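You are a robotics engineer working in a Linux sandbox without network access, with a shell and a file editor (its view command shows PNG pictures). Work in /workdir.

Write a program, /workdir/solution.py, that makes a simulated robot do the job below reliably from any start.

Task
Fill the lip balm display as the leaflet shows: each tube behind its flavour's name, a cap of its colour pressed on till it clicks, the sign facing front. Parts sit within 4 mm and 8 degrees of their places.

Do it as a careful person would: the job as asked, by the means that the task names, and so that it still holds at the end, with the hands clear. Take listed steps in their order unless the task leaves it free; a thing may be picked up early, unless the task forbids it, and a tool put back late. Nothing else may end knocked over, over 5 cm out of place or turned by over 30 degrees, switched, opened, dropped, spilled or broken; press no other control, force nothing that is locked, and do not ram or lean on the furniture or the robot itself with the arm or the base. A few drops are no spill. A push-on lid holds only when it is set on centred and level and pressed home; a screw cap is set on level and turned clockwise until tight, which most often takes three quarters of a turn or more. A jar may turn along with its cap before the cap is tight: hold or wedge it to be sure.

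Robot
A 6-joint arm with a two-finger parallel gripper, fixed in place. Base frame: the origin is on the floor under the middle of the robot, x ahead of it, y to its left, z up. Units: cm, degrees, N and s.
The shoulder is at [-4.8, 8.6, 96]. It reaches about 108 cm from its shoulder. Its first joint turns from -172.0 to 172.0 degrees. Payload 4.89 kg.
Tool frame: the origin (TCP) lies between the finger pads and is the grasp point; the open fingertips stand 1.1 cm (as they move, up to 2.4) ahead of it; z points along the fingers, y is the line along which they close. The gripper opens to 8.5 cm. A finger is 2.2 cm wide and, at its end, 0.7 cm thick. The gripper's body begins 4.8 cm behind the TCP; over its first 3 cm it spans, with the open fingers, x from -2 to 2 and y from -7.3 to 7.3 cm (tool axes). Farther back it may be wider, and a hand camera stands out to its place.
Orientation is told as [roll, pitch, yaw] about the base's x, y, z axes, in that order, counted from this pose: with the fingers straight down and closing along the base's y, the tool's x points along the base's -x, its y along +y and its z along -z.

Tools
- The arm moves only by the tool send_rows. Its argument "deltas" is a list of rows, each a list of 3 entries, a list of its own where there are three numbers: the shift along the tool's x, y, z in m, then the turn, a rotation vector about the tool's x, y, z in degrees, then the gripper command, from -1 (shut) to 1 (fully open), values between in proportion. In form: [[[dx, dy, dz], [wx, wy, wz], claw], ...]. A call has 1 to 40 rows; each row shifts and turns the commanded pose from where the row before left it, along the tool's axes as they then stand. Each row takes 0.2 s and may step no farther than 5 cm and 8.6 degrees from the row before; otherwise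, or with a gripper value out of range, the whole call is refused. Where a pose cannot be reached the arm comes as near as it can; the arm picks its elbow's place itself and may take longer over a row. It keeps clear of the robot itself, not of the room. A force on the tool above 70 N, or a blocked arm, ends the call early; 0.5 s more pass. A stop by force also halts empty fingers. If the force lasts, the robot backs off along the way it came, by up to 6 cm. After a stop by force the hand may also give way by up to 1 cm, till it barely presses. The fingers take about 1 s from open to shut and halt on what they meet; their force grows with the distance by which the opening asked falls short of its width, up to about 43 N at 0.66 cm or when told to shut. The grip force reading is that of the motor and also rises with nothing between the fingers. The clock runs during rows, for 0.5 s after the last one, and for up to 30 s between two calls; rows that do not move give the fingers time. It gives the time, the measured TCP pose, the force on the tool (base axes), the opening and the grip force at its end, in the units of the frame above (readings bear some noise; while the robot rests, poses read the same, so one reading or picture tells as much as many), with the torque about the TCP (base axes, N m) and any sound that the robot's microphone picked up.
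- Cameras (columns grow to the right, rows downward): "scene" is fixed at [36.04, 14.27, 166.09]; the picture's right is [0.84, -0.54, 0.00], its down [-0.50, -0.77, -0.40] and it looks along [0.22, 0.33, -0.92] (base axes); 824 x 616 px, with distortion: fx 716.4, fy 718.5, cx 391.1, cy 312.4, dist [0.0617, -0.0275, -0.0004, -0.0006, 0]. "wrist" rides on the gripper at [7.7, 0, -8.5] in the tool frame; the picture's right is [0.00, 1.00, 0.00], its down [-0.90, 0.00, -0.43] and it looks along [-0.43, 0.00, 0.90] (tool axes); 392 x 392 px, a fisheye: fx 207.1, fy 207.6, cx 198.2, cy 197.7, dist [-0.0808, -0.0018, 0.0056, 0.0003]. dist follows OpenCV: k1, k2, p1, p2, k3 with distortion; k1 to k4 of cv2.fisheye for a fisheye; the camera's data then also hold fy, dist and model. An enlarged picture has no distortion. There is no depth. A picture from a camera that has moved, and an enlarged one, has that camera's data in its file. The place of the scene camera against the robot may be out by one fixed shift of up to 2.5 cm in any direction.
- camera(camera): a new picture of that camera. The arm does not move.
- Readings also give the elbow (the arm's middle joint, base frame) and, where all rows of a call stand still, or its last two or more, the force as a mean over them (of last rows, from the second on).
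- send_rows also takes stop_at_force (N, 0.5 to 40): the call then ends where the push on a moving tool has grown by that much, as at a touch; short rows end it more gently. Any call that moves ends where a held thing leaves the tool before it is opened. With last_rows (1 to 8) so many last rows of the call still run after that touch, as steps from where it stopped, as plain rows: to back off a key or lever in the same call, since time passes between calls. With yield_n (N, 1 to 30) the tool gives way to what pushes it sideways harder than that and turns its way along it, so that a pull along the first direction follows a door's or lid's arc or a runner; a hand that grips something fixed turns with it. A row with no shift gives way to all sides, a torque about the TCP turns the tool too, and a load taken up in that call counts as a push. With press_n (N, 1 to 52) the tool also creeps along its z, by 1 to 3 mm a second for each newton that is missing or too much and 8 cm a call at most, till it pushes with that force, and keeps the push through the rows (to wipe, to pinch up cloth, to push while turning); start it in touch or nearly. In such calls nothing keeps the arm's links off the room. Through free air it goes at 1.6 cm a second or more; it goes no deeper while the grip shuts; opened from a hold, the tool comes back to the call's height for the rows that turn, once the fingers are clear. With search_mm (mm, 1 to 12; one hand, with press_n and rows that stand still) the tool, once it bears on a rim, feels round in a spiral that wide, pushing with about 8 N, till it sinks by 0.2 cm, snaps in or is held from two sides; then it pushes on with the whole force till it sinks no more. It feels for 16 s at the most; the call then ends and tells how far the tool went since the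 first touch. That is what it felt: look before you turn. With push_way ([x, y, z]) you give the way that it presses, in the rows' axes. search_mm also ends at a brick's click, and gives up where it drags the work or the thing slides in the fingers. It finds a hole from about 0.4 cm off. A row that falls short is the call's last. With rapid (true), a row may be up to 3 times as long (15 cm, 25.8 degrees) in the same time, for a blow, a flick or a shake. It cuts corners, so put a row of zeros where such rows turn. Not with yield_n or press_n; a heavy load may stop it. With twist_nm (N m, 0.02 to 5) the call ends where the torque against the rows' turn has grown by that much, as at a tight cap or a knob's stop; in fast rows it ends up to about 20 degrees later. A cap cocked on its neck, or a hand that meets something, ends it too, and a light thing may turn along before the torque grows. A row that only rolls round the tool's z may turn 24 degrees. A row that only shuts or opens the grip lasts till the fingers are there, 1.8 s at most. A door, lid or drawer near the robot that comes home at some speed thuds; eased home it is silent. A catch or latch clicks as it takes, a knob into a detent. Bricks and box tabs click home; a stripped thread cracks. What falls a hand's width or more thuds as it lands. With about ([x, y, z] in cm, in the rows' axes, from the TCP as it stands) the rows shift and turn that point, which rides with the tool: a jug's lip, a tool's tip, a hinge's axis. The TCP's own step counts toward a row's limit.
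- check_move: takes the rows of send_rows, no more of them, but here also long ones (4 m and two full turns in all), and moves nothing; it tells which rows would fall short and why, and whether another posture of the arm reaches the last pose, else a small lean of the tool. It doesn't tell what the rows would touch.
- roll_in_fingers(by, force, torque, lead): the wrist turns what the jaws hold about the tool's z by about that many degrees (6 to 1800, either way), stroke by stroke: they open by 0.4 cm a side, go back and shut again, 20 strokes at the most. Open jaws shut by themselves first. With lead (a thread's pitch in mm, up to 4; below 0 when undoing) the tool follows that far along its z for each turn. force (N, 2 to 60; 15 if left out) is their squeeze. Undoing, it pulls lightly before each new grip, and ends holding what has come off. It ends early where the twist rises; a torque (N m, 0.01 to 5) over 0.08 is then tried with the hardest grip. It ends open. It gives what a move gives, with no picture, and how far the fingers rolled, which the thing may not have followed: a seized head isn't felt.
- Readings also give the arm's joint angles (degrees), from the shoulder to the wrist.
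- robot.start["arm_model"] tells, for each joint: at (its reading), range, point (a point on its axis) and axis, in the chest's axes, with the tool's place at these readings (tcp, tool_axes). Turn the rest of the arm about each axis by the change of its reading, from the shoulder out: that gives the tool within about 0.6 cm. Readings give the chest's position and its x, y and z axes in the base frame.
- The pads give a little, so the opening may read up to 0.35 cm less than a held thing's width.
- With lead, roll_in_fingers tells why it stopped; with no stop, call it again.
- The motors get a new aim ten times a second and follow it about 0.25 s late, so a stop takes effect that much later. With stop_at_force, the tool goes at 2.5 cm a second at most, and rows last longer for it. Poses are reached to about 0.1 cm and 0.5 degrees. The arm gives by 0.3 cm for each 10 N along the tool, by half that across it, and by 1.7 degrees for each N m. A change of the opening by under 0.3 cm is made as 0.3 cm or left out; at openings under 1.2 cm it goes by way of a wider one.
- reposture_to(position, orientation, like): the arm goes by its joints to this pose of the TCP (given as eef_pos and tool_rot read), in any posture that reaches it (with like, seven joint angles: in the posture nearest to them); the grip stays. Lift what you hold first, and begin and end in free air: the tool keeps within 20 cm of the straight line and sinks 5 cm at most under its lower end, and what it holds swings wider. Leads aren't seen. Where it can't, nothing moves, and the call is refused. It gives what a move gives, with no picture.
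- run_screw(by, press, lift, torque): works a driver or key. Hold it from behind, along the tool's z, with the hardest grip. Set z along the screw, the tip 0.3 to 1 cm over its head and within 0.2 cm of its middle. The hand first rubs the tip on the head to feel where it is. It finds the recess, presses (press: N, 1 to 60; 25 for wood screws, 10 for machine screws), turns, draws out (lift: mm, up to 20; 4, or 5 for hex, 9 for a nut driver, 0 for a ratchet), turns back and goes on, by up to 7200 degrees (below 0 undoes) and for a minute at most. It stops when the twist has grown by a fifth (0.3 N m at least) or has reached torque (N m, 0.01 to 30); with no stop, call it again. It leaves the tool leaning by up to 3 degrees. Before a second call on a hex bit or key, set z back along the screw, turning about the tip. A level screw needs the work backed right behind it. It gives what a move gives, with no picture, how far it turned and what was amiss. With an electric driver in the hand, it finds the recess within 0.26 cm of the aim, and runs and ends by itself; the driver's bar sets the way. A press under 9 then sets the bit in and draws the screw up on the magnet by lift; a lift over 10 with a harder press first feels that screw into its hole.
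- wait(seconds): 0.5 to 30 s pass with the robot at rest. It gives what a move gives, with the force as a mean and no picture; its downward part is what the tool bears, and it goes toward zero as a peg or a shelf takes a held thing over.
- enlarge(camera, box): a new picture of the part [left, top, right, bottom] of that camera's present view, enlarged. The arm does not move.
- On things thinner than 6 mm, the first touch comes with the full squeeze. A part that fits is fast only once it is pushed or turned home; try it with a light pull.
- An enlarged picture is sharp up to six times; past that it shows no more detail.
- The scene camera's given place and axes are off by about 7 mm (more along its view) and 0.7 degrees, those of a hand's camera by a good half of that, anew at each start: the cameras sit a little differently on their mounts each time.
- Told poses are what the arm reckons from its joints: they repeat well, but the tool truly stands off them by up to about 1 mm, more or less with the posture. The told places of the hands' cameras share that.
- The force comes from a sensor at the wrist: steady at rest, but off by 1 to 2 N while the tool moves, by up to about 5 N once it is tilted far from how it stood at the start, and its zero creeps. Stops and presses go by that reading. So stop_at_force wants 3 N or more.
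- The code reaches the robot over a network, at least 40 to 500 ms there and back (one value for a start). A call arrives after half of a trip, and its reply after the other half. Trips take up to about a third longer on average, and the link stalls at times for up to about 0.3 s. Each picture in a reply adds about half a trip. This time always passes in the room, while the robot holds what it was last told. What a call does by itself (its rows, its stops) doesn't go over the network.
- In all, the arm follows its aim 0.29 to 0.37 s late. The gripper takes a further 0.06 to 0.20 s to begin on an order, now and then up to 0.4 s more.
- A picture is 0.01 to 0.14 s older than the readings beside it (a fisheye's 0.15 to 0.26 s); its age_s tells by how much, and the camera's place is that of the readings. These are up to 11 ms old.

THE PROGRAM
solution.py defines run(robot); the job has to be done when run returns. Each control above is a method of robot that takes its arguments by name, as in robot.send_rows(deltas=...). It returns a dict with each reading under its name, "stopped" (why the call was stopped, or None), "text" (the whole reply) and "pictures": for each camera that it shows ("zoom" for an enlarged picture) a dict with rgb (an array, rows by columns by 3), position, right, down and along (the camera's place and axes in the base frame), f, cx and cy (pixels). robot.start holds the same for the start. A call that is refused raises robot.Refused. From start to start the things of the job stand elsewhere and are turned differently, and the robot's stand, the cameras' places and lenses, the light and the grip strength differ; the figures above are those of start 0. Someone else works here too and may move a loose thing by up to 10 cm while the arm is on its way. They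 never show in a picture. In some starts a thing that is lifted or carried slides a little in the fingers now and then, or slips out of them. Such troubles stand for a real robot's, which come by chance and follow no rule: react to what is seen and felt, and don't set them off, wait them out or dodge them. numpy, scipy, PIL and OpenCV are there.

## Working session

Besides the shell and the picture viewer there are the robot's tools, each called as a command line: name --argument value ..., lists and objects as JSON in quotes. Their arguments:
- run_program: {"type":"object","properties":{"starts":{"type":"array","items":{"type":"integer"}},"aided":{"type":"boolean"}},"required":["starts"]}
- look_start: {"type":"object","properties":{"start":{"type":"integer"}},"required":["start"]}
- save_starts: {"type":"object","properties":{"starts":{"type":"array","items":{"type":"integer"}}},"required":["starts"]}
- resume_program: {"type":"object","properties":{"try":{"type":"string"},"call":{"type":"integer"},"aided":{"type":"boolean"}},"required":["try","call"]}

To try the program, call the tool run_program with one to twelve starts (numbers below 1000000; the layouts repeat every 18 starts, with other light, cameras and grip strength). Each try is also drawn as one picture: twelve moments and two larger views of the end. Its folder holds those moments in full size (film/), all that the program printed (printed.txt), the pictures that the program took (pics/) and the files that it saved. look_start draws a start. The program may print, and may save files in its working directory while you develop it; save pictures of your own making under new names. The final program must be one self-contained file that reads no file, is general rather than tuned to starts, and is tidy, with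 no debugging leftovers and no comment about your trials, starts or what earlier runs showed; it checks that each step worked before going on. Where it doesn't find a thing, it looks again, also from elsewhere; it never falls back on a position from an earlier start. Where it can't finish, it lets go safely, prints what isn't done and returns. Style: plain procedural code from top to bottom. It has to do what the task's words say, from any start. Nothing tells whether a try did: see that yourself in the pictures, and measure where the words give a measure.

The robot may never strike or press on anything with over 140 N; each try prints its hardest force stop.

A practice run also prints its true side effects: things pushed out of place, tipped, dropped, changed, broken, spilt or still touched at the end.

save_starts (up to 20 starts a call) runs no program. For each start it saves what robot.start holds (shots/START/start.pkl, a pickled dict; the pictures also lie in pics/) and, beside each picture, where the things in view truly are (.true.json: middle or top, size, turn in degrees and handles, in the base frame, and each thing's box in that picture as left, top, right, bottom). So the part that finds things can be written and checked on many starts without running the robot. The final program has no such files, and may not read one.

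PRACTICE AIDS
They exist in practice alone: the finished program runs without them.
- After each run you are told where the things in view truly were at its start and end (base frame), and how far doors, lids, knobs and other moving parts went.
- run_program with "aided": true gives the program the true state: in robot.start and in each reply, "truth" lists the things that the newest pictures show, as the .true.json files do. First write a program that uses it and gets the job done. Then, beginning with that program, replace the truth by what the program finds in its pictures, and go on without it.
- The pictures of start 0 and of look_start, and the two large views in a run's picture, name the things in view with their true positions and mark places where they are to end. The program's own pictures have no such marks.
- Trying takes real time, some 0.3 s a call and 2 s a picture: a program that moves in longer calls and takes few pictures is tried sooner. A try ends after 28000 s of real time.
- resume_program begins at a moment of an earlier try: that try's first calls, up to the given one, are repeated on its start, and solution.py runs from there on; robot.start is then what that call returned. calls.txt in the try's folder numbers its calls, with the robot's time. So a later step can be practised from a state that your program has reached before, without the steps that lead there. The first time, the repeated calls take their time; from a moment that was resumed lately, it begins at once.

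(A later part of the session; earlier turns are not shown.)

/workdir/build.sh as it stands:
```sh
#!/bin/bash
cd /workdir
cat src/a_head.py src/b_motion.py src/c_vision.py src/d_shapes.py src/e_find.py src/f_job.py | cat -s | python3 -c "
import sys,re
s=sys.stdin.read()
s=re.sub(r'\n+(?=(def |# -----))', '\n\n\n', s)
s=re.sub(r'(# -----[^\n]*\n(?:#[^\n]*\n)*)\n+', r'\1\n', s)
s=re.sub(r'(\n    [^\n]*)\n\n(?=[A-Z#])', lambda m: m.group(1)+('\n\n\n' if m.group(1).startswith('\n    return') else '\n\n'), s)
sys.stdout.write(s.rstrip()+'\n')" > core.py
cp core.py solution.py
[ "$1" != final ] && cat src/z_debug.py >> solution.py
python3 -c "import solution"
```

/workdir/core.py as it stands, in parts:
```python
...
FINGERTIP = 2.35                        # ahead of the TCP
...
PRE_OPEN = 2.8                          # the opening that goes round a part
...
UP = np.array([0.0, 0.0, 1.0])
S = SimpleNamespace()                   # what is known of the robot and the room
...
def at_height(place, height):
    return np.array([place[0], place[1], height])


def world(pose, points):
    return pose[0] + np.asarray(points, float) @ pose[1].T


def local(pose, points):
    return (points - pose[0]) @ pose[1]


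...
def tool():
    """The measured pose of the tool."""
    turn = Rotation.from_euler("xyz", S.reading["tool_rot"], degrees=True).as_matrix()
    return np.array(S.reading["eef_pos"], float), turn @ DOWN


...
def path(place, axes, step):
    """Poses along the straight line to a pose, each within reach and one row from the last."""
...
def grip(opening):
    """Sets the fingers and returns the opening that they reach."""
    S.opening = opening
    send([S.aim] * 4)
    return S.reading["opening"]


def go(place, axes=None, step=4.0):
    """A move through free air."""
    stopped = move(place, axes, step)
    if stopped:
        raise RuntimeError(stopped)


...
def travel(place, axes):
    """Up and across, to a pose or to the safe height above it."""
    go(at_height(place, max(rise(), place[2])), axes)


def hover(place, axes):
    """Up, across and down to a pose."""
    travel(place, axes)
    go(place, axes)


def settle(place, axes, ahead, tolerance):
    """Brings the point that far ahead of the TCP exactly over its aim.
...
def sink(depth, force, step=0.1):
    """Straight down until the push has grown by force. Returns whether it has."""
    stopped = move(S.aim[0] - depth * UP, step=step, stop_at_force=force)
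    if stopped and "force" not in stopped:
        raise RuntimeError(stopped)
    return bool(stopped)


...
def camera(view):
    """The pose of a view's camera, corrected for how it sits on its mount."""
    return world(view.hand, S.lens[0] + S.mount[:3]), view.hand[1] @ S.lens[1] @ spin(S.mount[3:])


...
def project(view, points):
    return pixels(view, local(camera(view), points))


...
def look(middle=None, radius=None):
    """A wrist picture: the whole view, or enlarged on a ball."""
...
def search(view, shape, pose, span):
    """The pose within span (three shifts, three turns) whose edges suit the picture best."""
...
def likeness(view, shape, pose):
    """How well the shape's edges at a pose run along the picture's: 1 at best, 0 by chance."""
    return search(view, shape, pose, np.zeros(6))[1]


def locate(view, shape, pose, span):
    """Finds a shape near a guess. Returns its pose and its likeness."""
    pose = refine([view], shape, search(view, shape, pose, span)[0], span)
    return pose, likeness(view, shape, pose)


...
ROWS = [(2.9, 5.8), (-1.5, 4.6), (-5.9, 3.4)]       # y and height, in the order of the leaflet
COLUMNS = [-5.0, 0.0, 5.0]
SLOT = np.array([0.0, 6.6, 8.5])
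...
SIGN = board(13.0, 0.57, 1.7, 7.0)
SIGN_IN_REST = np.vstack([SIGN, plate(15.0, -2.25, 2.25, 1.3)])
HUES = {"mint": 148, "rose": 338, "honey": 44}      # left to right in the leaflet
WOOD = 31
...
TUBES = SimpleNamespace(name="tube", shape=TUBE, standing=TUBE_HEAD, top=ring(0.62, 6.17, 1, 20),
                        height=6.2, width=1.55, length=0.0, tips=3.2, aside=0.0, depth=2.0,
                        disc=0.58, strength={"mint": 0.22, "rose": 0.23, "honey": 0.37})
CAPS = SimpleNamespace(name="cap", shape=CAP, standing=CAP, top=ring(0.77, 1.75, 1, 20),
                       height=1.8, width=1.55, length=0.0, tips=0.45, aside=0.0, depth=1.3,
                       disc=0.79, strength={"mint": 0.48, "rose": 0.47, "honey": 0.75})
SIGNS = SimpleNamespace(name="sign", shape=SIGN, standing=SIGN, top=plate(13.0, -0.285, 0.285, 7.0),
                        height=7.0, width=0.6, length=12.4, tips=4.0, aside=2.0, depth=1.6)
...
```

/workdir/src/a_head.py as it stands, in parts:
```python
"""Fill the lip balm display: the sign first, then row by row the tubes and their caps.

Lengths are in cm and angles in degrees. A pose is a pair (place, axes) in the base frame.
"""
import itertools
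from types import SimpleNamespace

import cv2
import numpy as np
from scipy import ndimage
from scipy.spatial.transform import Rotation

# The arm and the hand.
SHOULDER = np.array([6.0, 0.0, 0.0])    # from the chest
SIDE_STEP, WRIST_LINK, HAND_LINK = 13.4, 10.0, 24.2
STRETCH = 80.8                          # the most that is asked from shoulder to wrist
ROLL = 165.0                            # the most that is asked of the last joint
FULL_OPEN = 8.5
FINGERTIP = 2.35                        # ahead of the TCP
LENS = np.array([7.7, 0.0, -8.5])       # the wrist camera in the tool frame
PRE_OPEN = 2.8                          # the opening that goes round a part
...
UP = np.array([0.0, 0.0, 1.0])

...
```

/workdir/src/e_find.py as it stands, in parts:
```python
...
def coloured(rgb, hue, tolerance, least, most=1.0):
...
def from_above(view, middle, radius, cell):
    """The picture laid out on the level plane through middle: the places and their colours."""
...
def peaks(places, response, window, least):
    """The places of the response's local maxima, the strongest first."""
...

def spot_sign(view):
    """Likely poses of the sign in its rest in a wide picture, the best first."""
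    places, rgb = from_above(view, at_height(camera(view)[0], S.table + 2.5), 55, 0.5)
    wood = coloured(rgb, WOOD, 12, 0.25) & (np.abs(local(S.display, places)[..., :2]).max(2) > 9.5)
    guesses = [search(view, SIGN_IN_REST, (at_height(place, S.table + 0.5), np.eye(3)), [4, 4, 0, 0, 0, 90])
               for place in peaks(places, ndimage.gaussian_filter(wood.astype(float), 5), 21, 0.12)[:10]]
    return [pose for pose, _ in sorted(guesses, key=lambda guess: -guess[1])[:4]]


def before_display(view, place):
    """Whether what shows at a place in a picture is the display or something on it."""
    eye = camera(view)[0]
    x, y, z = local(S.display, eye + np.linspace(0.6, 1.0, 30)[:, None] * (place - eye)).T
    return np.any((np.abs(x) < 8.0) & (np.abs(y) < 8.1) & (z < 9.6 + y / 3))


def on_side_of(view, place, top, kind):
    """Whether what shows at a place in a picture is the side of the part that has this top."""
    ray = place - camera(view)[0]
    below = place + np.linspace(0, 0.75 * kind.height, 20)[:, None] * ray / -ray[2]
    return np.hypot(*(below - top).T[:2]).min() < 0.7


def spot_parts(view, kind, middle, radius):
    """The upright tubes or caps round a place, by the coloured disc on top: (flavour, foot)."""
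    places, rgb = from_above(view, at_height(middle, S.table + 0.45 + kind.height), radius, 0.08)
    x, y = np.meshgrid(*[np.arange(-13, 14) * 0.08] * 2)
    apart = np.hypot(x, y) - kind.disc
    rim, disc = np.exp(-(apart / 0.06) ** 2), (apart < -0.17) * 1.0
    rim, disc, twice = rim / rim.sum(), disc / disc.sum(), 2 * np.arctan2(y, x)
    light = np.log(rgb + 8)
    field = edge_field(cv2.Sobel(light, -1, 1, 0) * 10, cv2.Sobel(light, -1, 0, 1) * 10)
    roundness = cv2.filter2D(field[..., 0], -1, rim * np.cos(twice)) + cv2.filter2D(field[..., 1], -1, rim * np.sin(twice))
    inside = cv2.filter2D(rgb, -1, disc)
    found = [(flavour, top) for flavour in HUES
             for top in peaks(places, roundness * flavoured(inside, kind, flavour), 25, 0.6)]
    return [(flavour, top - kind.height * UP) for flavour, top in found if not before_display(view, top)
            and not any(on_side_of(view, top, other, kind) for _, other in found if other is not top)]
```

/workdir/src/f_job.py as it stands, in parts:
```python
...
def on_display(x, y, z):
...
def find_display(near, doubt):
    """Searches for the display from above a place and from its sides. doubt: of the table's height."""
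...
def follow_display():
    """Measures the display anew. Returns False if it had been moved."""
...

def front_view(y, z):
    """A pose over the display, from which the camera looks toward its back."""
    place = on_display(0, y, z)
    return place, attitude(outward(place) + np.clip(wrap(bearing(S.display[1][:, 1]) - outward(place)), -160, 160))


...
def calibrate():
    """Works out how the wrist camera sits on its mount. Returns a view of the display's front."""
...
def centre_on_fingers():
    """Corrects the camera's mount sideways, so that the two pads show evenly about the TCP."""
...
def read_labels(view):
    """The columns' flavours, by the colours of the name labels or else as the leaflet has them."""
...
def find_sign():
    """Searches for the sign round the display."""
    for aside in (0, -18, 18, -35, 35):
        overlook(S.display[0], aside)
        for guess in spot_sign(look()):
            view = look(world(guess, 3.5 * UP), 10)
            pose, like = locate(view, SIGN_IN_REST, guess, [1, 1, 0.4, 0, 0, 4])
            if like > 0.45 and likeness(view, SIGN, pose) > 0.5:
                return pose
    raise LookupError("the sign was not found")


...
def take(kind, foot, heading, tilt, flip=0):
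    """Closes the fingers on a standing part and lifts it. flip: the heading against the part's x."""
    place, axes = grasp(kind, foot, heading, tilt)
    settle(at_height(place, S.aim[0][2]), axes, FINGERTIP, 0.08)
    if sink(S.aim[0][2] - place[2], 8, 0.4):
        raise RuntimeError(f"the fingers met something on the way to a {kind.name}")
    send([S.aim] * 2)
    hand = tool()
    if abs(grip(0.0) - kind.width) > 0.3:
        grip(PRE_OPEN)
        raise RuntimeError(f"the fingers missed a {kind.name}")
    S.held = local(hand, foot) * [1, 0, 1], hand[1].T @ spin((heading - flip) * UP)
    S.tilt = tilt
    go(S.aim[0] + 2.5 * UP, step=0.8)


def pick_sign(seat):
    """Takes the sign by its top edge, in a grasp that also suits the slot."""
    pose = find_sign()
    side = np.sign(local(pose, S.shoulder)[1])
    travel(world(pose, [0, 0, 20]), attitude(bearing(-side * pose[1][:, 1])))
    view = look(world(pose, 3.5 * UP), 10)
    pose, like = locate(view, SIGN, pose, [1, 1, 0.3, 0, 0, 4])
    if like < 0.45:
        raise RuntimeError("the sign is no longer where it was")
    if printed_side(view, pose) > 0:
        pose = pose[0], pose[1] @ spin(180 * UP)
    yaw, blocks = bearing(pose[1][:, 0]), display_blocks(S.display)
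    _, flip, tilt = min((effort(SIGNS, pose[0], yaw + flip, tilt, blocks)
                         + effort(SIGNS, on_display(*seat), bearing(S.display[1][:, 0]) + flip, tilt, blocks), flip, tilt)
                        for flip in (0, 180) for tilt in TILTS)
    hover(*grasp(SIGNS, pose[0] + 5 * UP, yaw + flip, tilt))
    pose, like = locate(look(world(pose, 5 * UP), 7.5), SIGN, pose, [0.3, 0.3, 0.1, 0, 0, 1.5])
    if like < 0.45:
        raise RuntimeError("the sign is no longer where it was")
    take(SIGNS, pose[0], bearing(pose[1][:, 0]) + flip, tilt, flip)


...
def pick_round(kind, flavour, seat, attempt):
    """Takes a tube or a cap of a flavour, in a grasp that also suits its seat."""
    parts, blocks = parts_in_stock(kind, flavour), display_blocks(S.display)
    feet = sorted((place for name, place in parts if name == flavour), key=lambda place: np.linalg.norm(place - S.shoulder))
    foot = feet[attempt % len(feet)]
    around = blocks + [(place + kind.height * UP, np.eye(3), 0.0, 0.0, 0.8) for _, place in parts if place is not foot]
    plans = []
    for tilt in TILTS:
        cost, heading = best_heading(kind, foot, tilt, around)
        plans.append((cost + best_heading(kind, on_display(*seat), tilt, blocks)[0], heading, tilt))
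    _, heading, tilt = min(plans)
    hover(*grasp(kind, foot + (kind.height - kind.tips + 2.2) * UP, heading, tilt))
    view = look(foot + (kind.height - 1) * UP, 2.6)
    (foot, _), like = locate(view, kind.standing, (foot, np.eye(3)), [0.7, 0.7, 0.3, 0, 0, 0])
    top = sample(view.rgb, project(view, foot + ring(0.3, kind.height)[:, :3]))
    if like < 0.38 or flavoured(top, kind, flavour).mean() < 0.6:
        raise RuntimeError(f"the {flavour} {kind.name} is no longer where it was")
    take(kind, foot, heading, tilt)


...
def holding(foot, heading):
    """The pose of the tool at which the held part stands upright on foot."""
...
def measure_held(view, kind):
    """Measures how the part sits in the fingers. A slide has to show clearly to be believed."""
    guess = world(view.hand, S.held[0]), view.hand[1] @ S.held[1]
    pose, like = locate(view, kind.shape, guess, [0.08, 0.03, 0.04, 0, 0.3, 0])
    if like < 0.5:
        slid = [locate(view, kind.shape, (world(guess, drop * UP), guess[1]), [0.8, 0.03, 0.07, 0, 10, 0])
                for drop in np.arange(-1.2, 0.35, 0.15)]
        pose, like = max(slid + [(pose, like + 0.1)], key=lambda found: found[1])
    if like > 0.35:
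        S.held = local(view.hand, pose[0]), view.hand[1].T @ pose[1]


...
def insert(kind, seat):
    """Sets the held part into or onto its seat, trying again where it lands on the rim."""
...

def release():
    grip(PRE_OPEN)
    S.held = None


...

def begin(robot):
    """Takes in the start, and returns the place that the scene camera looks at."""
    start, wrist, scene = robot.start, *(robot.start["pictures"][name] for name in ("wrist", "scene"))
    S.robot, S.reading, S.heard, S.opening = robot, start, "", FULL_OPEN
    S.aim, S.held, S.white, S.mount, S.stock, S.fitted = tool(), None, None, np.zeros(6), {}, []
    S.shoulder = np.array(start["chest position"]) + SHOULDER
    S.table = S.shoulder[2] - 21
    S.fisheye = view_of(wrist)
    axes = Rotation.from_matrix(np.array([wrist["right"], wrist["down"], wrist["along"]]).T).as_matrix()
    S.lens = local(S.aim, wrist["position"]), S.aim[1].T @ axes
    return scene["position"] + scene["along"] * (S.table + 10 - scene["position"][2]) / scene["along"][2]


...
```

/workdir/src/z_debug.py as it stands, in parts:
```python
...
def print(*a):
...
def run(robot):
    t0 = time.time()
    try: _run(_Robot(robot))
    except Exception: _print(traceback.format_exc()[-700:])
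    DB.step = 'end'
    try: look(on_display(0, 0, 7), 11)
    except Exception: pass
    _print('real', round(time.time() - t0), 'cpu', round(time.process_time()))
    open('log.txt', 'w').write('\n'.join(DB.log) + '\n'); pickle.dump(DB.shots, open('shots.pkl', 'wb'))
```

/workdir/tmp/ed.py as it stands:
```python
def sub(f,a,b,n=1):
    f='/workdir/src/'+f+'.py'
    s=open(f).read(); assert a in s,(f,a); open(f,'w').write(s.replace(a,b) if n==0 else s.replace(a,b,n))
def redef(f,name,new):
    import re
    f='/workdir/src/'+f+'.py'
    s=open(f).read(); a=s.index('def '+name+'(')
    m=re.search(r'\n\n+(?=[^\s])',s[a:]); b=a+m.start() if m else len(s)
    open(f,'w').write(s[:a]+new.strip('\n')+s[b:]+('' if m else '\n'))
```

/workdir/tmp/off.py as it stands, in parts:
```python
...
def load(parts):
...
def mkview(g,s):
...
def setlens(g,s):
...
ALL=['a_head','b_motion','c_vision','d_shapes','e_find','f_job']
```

View /workdir/tmp/s.jpg

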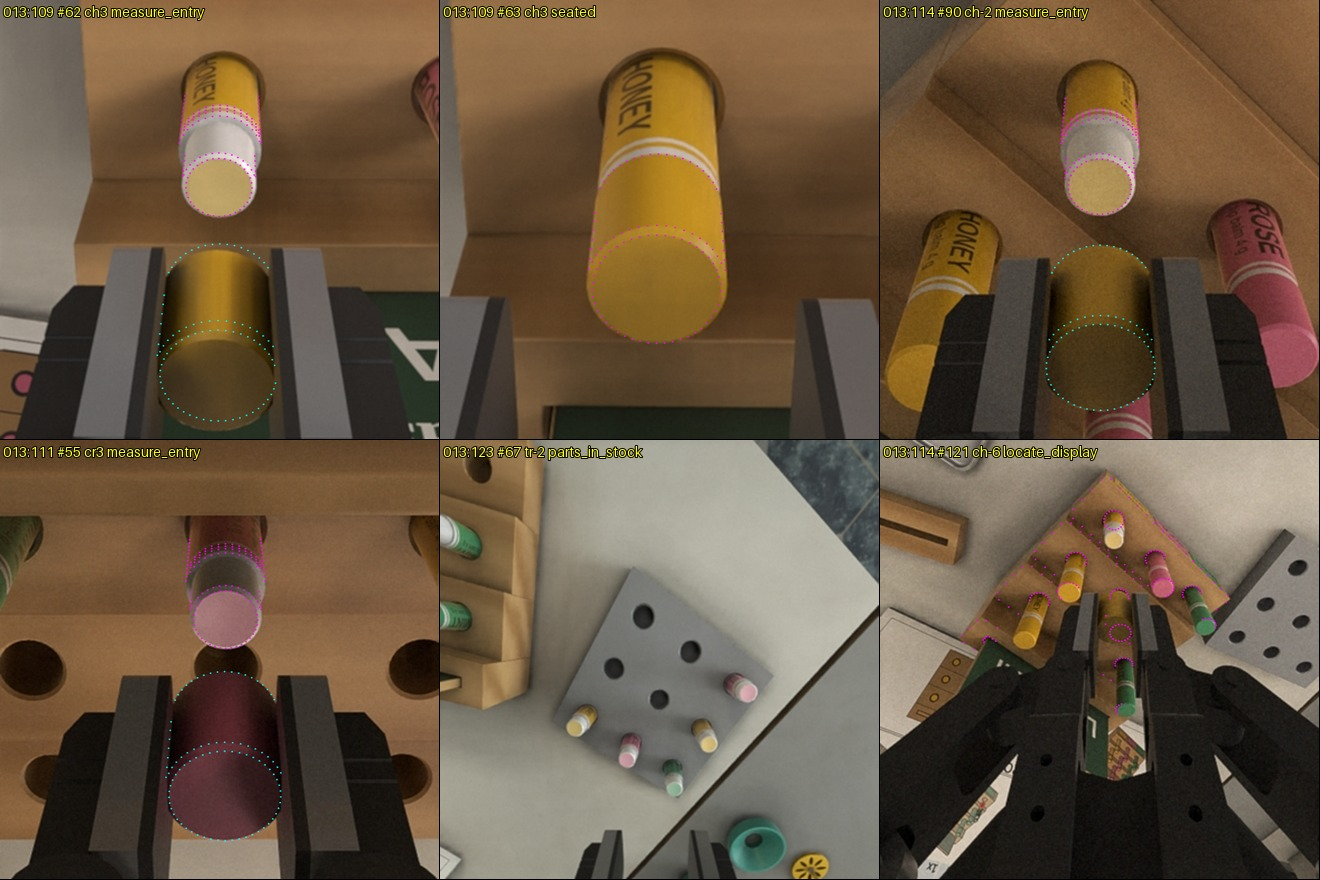

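```bash
cd /workdir; cat > tmp/u5.py <<'E'
import sys,pickle
sys.path.insert(0,'/workdir/tmp')
from off import *
g=load(ALL); globals().update({k:v for k,v in g.items() if not k.startswith('__')})
sh=pickle.load(open('runs/013_start123/shots.pkl','rb')); setlens(g,sh[0])
s=sh[67]; S.mount=s['mount']; S.white=s['white']; S.display=s['display']; S.table=S.display[0][2]; v=mkview(g,s)
print(camera(v)[0])
for n,p in spot_parts(v,TUBES,np.array([64.4,61.4,74.5]),13): print(n,p,project(v,p+6.2*UP))
E
python3 tmp/u5.py
```

```text
[ 60.583  58.37  104.381]
mint [68.84  66.24  74.426] [208.151 311.607]
rose [59.56  65.76  74.426] [275.227 226.135]
rose [69.16  61.68  74.426] [165.855 286.055]
honey [64.2   66.    74.426] [239.396 271.792]
honey [69.48  57.04  74.426] [119.105 257.74 ]
```

```bash
cd /workdir; python3 - <<'E'
import sys; sys.path.insert(0,'tmp')
from ed import *
sub('e_find',".min() < 0.7\n",".min() < 0.18 * kind.height\n")
sub('e_find',"for _, other in found if other is not top)]","for name, other in found if name == flavour and other is not top)]")
redef('e_find','before_display','''
def before_display(view, places):
    """Whether what shows at these places in a picture is the display or something on it."""
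    eye = camera(view)[0]
    x, y, z = local(S.display, eye + np.multiply.outer(np.linspace(0.6, 1.0, 30), places - eye)).T
    return np.any((np.abs(x) < 8.0) & (np.abs(y) < 8.1) & (z < 9.6 + y / 3), axis=-1).T
''')
redef('e_find','spot_sign','''
def spot_sign(view):
    """Likely poses of the sign in its rest in a wide picture, the best first."""
    places, rgb = from_above(view, at_height(camera(view)[0], S.table + 2.5), 55, 0.5)
    wood = coloured(rgb, WOOD, 12, 0.25) & ~ndimage.binary_dilation(before_display(view, places), iterations=2)
    guesses = [search(view, SIGN_IN_REST, (at_height(place, S.table + 0.5), np.eye(3)), [4, 4, 0, 0, 0, 90])
               for place in peaks(places, ndimage.gaussian_filter(wood.astype(float), 5), 21, 0.12)[:10]]
    return [pose for pose, _ in sorted(guesses, key=lambda guess: -guess[1])
            if np.abs(local(S.display, pose[0])[:2]).max() > 10][:4]
''')
sub('f_job','''    S.tilt = tilt
''','''    S.tilt, S.origin = tilt, (foot, heading - flip)
''')
sub('f_job',"[0.7, 0.7, 0.3, 0, 0, 0])","[0.7, 0.7, 0.5, 0, 0, 0])")
s=open('src/f_job.py').read()
a=s.index('def release'); b=s.index('def begin')
s=s[:a]+'''def release(kind):
    """Opens the fingers and lifts them clear of the part."""
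    grip(PRE_OPEN)
    S.held = None
    go(S.aim[0] + (kind.height - kind.tips + 2.2) * UP)


def press_home(kind, seat):
    """Presses on top of a part with the shut fingertips."""
    top, axes = on_display(*seat) + kind.height * UP, S.aim[1]
    tip = np.r_[np.clip(-12 * axes[2, :2], [-0.8, -0.4], [0.8, 0.4]), FINGERTIP]
    hover(top + 2.5 * UP - axes @ tip, axes)
    grip(0.0)
    sink(3.8, 34 if kind is CAPS else 8)
    go(top + 2.5 * UP - axes @ tip, axes)
    grip(PRE_OPEN)


def stands_at(view, kind, foot, tolerance):
    """Whether a view shows a part upright on a place of the display."""
    pose, like = locate(view, kind.standing, (foot, S.display[1]), [0.4, 0.4, 0.3, 1, 1, 2 * (kind is SIGNS)])
    return like > 0.4 and np.linalg.norm(world(pose, kind.height * UP) - foot - kind.height * UP) < tolerance


def seated(kind, seat):
    """Whether a part stands in its seat, seen from where the hand is or else from the front."""
    if kind is not SIGNS and stands_at(look(on_display(*seat) + (kind.height - 1) * UP, 2.6), kind, on_display(*seat), 0.45):
        return True
    travel(*front_view(seat[1] - 2, seat[2] + kind.height + 11, seat[0]))
    follow_display()
    return stands_at(look(on_display(*seat) + (kind.height - 1) * UP, 3 + kind.length / 2), kind, on_display(*seat), 0.55)


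def fit(kind, flavour, seat):
    """Fetches one part and seats it."""
    for attempt in range(8):
        try:
            if S.held is None:
                grip(PRE_OPEN)
                if kind is SIGNS:
                    pick_sign(seat)
                else:
                    pick_round(kind, flavour, seat, attempt)
            insert(kind, seat)
            release(kind)
            if (kind is not CAPS or "snap" in S.heard) and seated(kind, seat):
                return
            press_home(kind, seat)
            if seated(kind, seat):
                return
        except RuntimeError as trouble:
            print(f"Trying again: {trouble}.")
            if S.held is not None and abs(grip(0.0) - kind.width) > 0.3:
                S.held = None
    raise LookupError(f"the {flavour} {kind.name} could not be seated")


def put_back(kind):
    """Sets the held part down where it was taken from."""
    foot, heading = S.origin
    hover(*holding(foot + 3 * UP, heading))
    settle(*holding(foot + 3 * UP, heading), S.held[0][2], 0.05)
    sink(3.5, 4)
    release(kind)


# ---------------------------------------------------------------- the job

'''+s[b:]
a=s.index('def run')
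s=s[:a]+'''def leaflet_steps(flavours):
    """The sign, then from the back row to the front its tubes and its caps: (kind, flavour, seat)."""
    steps = [(SIGNS, "display", SLOT - SIGNS.depth * UP)]
    for y, z in ROWS:
        for kind, height in ((TUBES, z - TUBES.depth), (CAPS, z - TUBES.depth + TUBES.height - CAPS.depth)):
            steps += [(kind, flavour, np.array([x, y, height])) for x, flavour in zip(COLUMNS, flavours)]
    return steps


def run(robot):
    middle, steps = begin(robot), leaflet_steps(HUES)
    try:
        find_display(middle, 4)
        steps = leaflet_steps(read_labels(calibrate()))
        centre_on_fingers()
        while steps:
            kind, flavour, seat = steps[0]
            S.fitted = [part for part in S.fitted if np.any(part[1][:2] != seat[:2])]
            fit(kind, flavour, seat)
            S.fitted.append((kind, seat))
            steps.pop(0)
    except (LookupError, RuntimeError, robot.Refused) as trouble:
        print(f"Stopped: {trouble}. Not done:",
              ", ".join(f"{flavour} {kind.name} at {seat[:2]}" for kind, flavour, seat in steps))
    try:
        S.aim = tool()
        if S.held is not None:
            put_back(steps[0][0])
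        go(at_height(S.aim[0], S.table + 30))
    except (RuntimeError, robot.Refused) as trouble:
        print(f"The hand could not be taken clear: {trouble}.")
'''
open('src/f_job.py','w').write(s)
sub('f_job','def front_view(y, z):','def front_view(y, z, x=0.0):')
sub('f_job','place = on_display(0, y, z)\n    return place, att','place = on_display(x, y, z)\n    return place, att')
sub('z_debug',"    try: look(on_display(0, 0, 7), 11)","    try: travel(*front_view(-2, 27)); look(on_display(0, 0, 7), 11)")
E
./build.sh; cat > tmp/u6.py <<'E'
import sys,pickle
sys.path.insert(0,'/workdir/tmp')
from off import *
g=load(ALL); globals().update({k:v for k,v in g.items() if not k.startswith('__')})
for f in sorted(glob.glob('runs/013*/shots.pkl')):
    sh=pickle.load(open(f,'rb')); setlens(g,sh[0])
    s=sh[9]; S.mount=s['mount']; S.white=s['white']; S.display=s['display']; S.table=S.display[0][2]; v=mkview(g,s)
    t=[x for k in (9,10,11,12,2) for x in sh[k]['truth'] if x['name']=='display sign']
    print(f[5:18],t[0]['centre'][:2] if t else None,[(p[0][:2].round().tolist(),round(float(likeness(v,SIGN_IN_REST,p)),2)) for p in spot_sign(v)][:3])
E
python3 tmp/u6.py
```

```text
013_start108/ [74.5, 18.3] [([74.0, 18.0], 0.5), ([89.0, 56.0], 0.35), ([53.0, 5.0], 0.44)]
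013_start109/ [68.1, 12.8] [([68.0, 13.0], 0.58), ([45.0, -4.0], 0.46), ([89.0, 46.0], 0.31)]
013_start110/ [76.6, 15.1] [([76.0, 15.0], 0.52), ([98.0, 50.0], 0.39), ([51.0, -3.0], 0.46)]
013_start111/ [64.8, 13.5] [([64.0, 13.0], 0.59), ([41.0, -3.0], 0.43), ([69.0, -7.0], 0.42)]
013_start112/ [77.9, 30.4] [([78.0, 30.0], 0.53), ([93.0, 37.0], 0.01), ([93.0, 63.0], 0.44)]
013_start113/ [73.2, 16.5] [([73.0, 17.0], 0.45), ([48.0, 0.0], 0.43), ([86.0, 57.0], 0.18)]
013_start114/ [66.1, 19.1] [([66.0, 19.0], 0.59), ([46.0, 1.0], 0.44), ([84.0, 55.0], 0.37)]
013_start116/ [84.9, 16.9] [([84.0, 17.0], 0.6), ([104.0, 43.0], 0.48), ([63.0, 5.0], 0.45)]
013_start119/ [67.0, 26.0] [([67.0, 26.0], 0.63), ([86.0, 64.0], 0.44), ([74.0, 3.0], 0.43)]
013_start122/ [80.1, 15.4] [([80.0, 15.0], 0.59), ([101.0, 49.0], 0.46), ([84.0, -8.0], 0.42)]
013_start123/ [79.4, 17.0] [([79.0, 17.0], 0.49), ([104.0, 7.0], 0.44), ([58.0, 5.0], 0.42)]
013_start125/ [73.4, 9.2] [([73.0, 9.0], 0.55), ([58.0, -5.0], 0.44), ([98.0, 32.0], 0.05)]
```

```bash
cd /workdir; python3 - <<'E'
import sys; sys.path.insert(0,'tmp')
from ed import *
sub('f_job',"like > 0.45 and likeness(view, SIGN, pose) > 0.5:","like > 0.45 and likeness(view, SIGN, pose) > 0.55:")
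sub('f_job','''    if like < 0.45:
        raise RuntimeError("the sign''','''    if like < 0.5:
        raise RuntimeError("the sign''',0)
E
./build.sh
```

```text
(no output)
```

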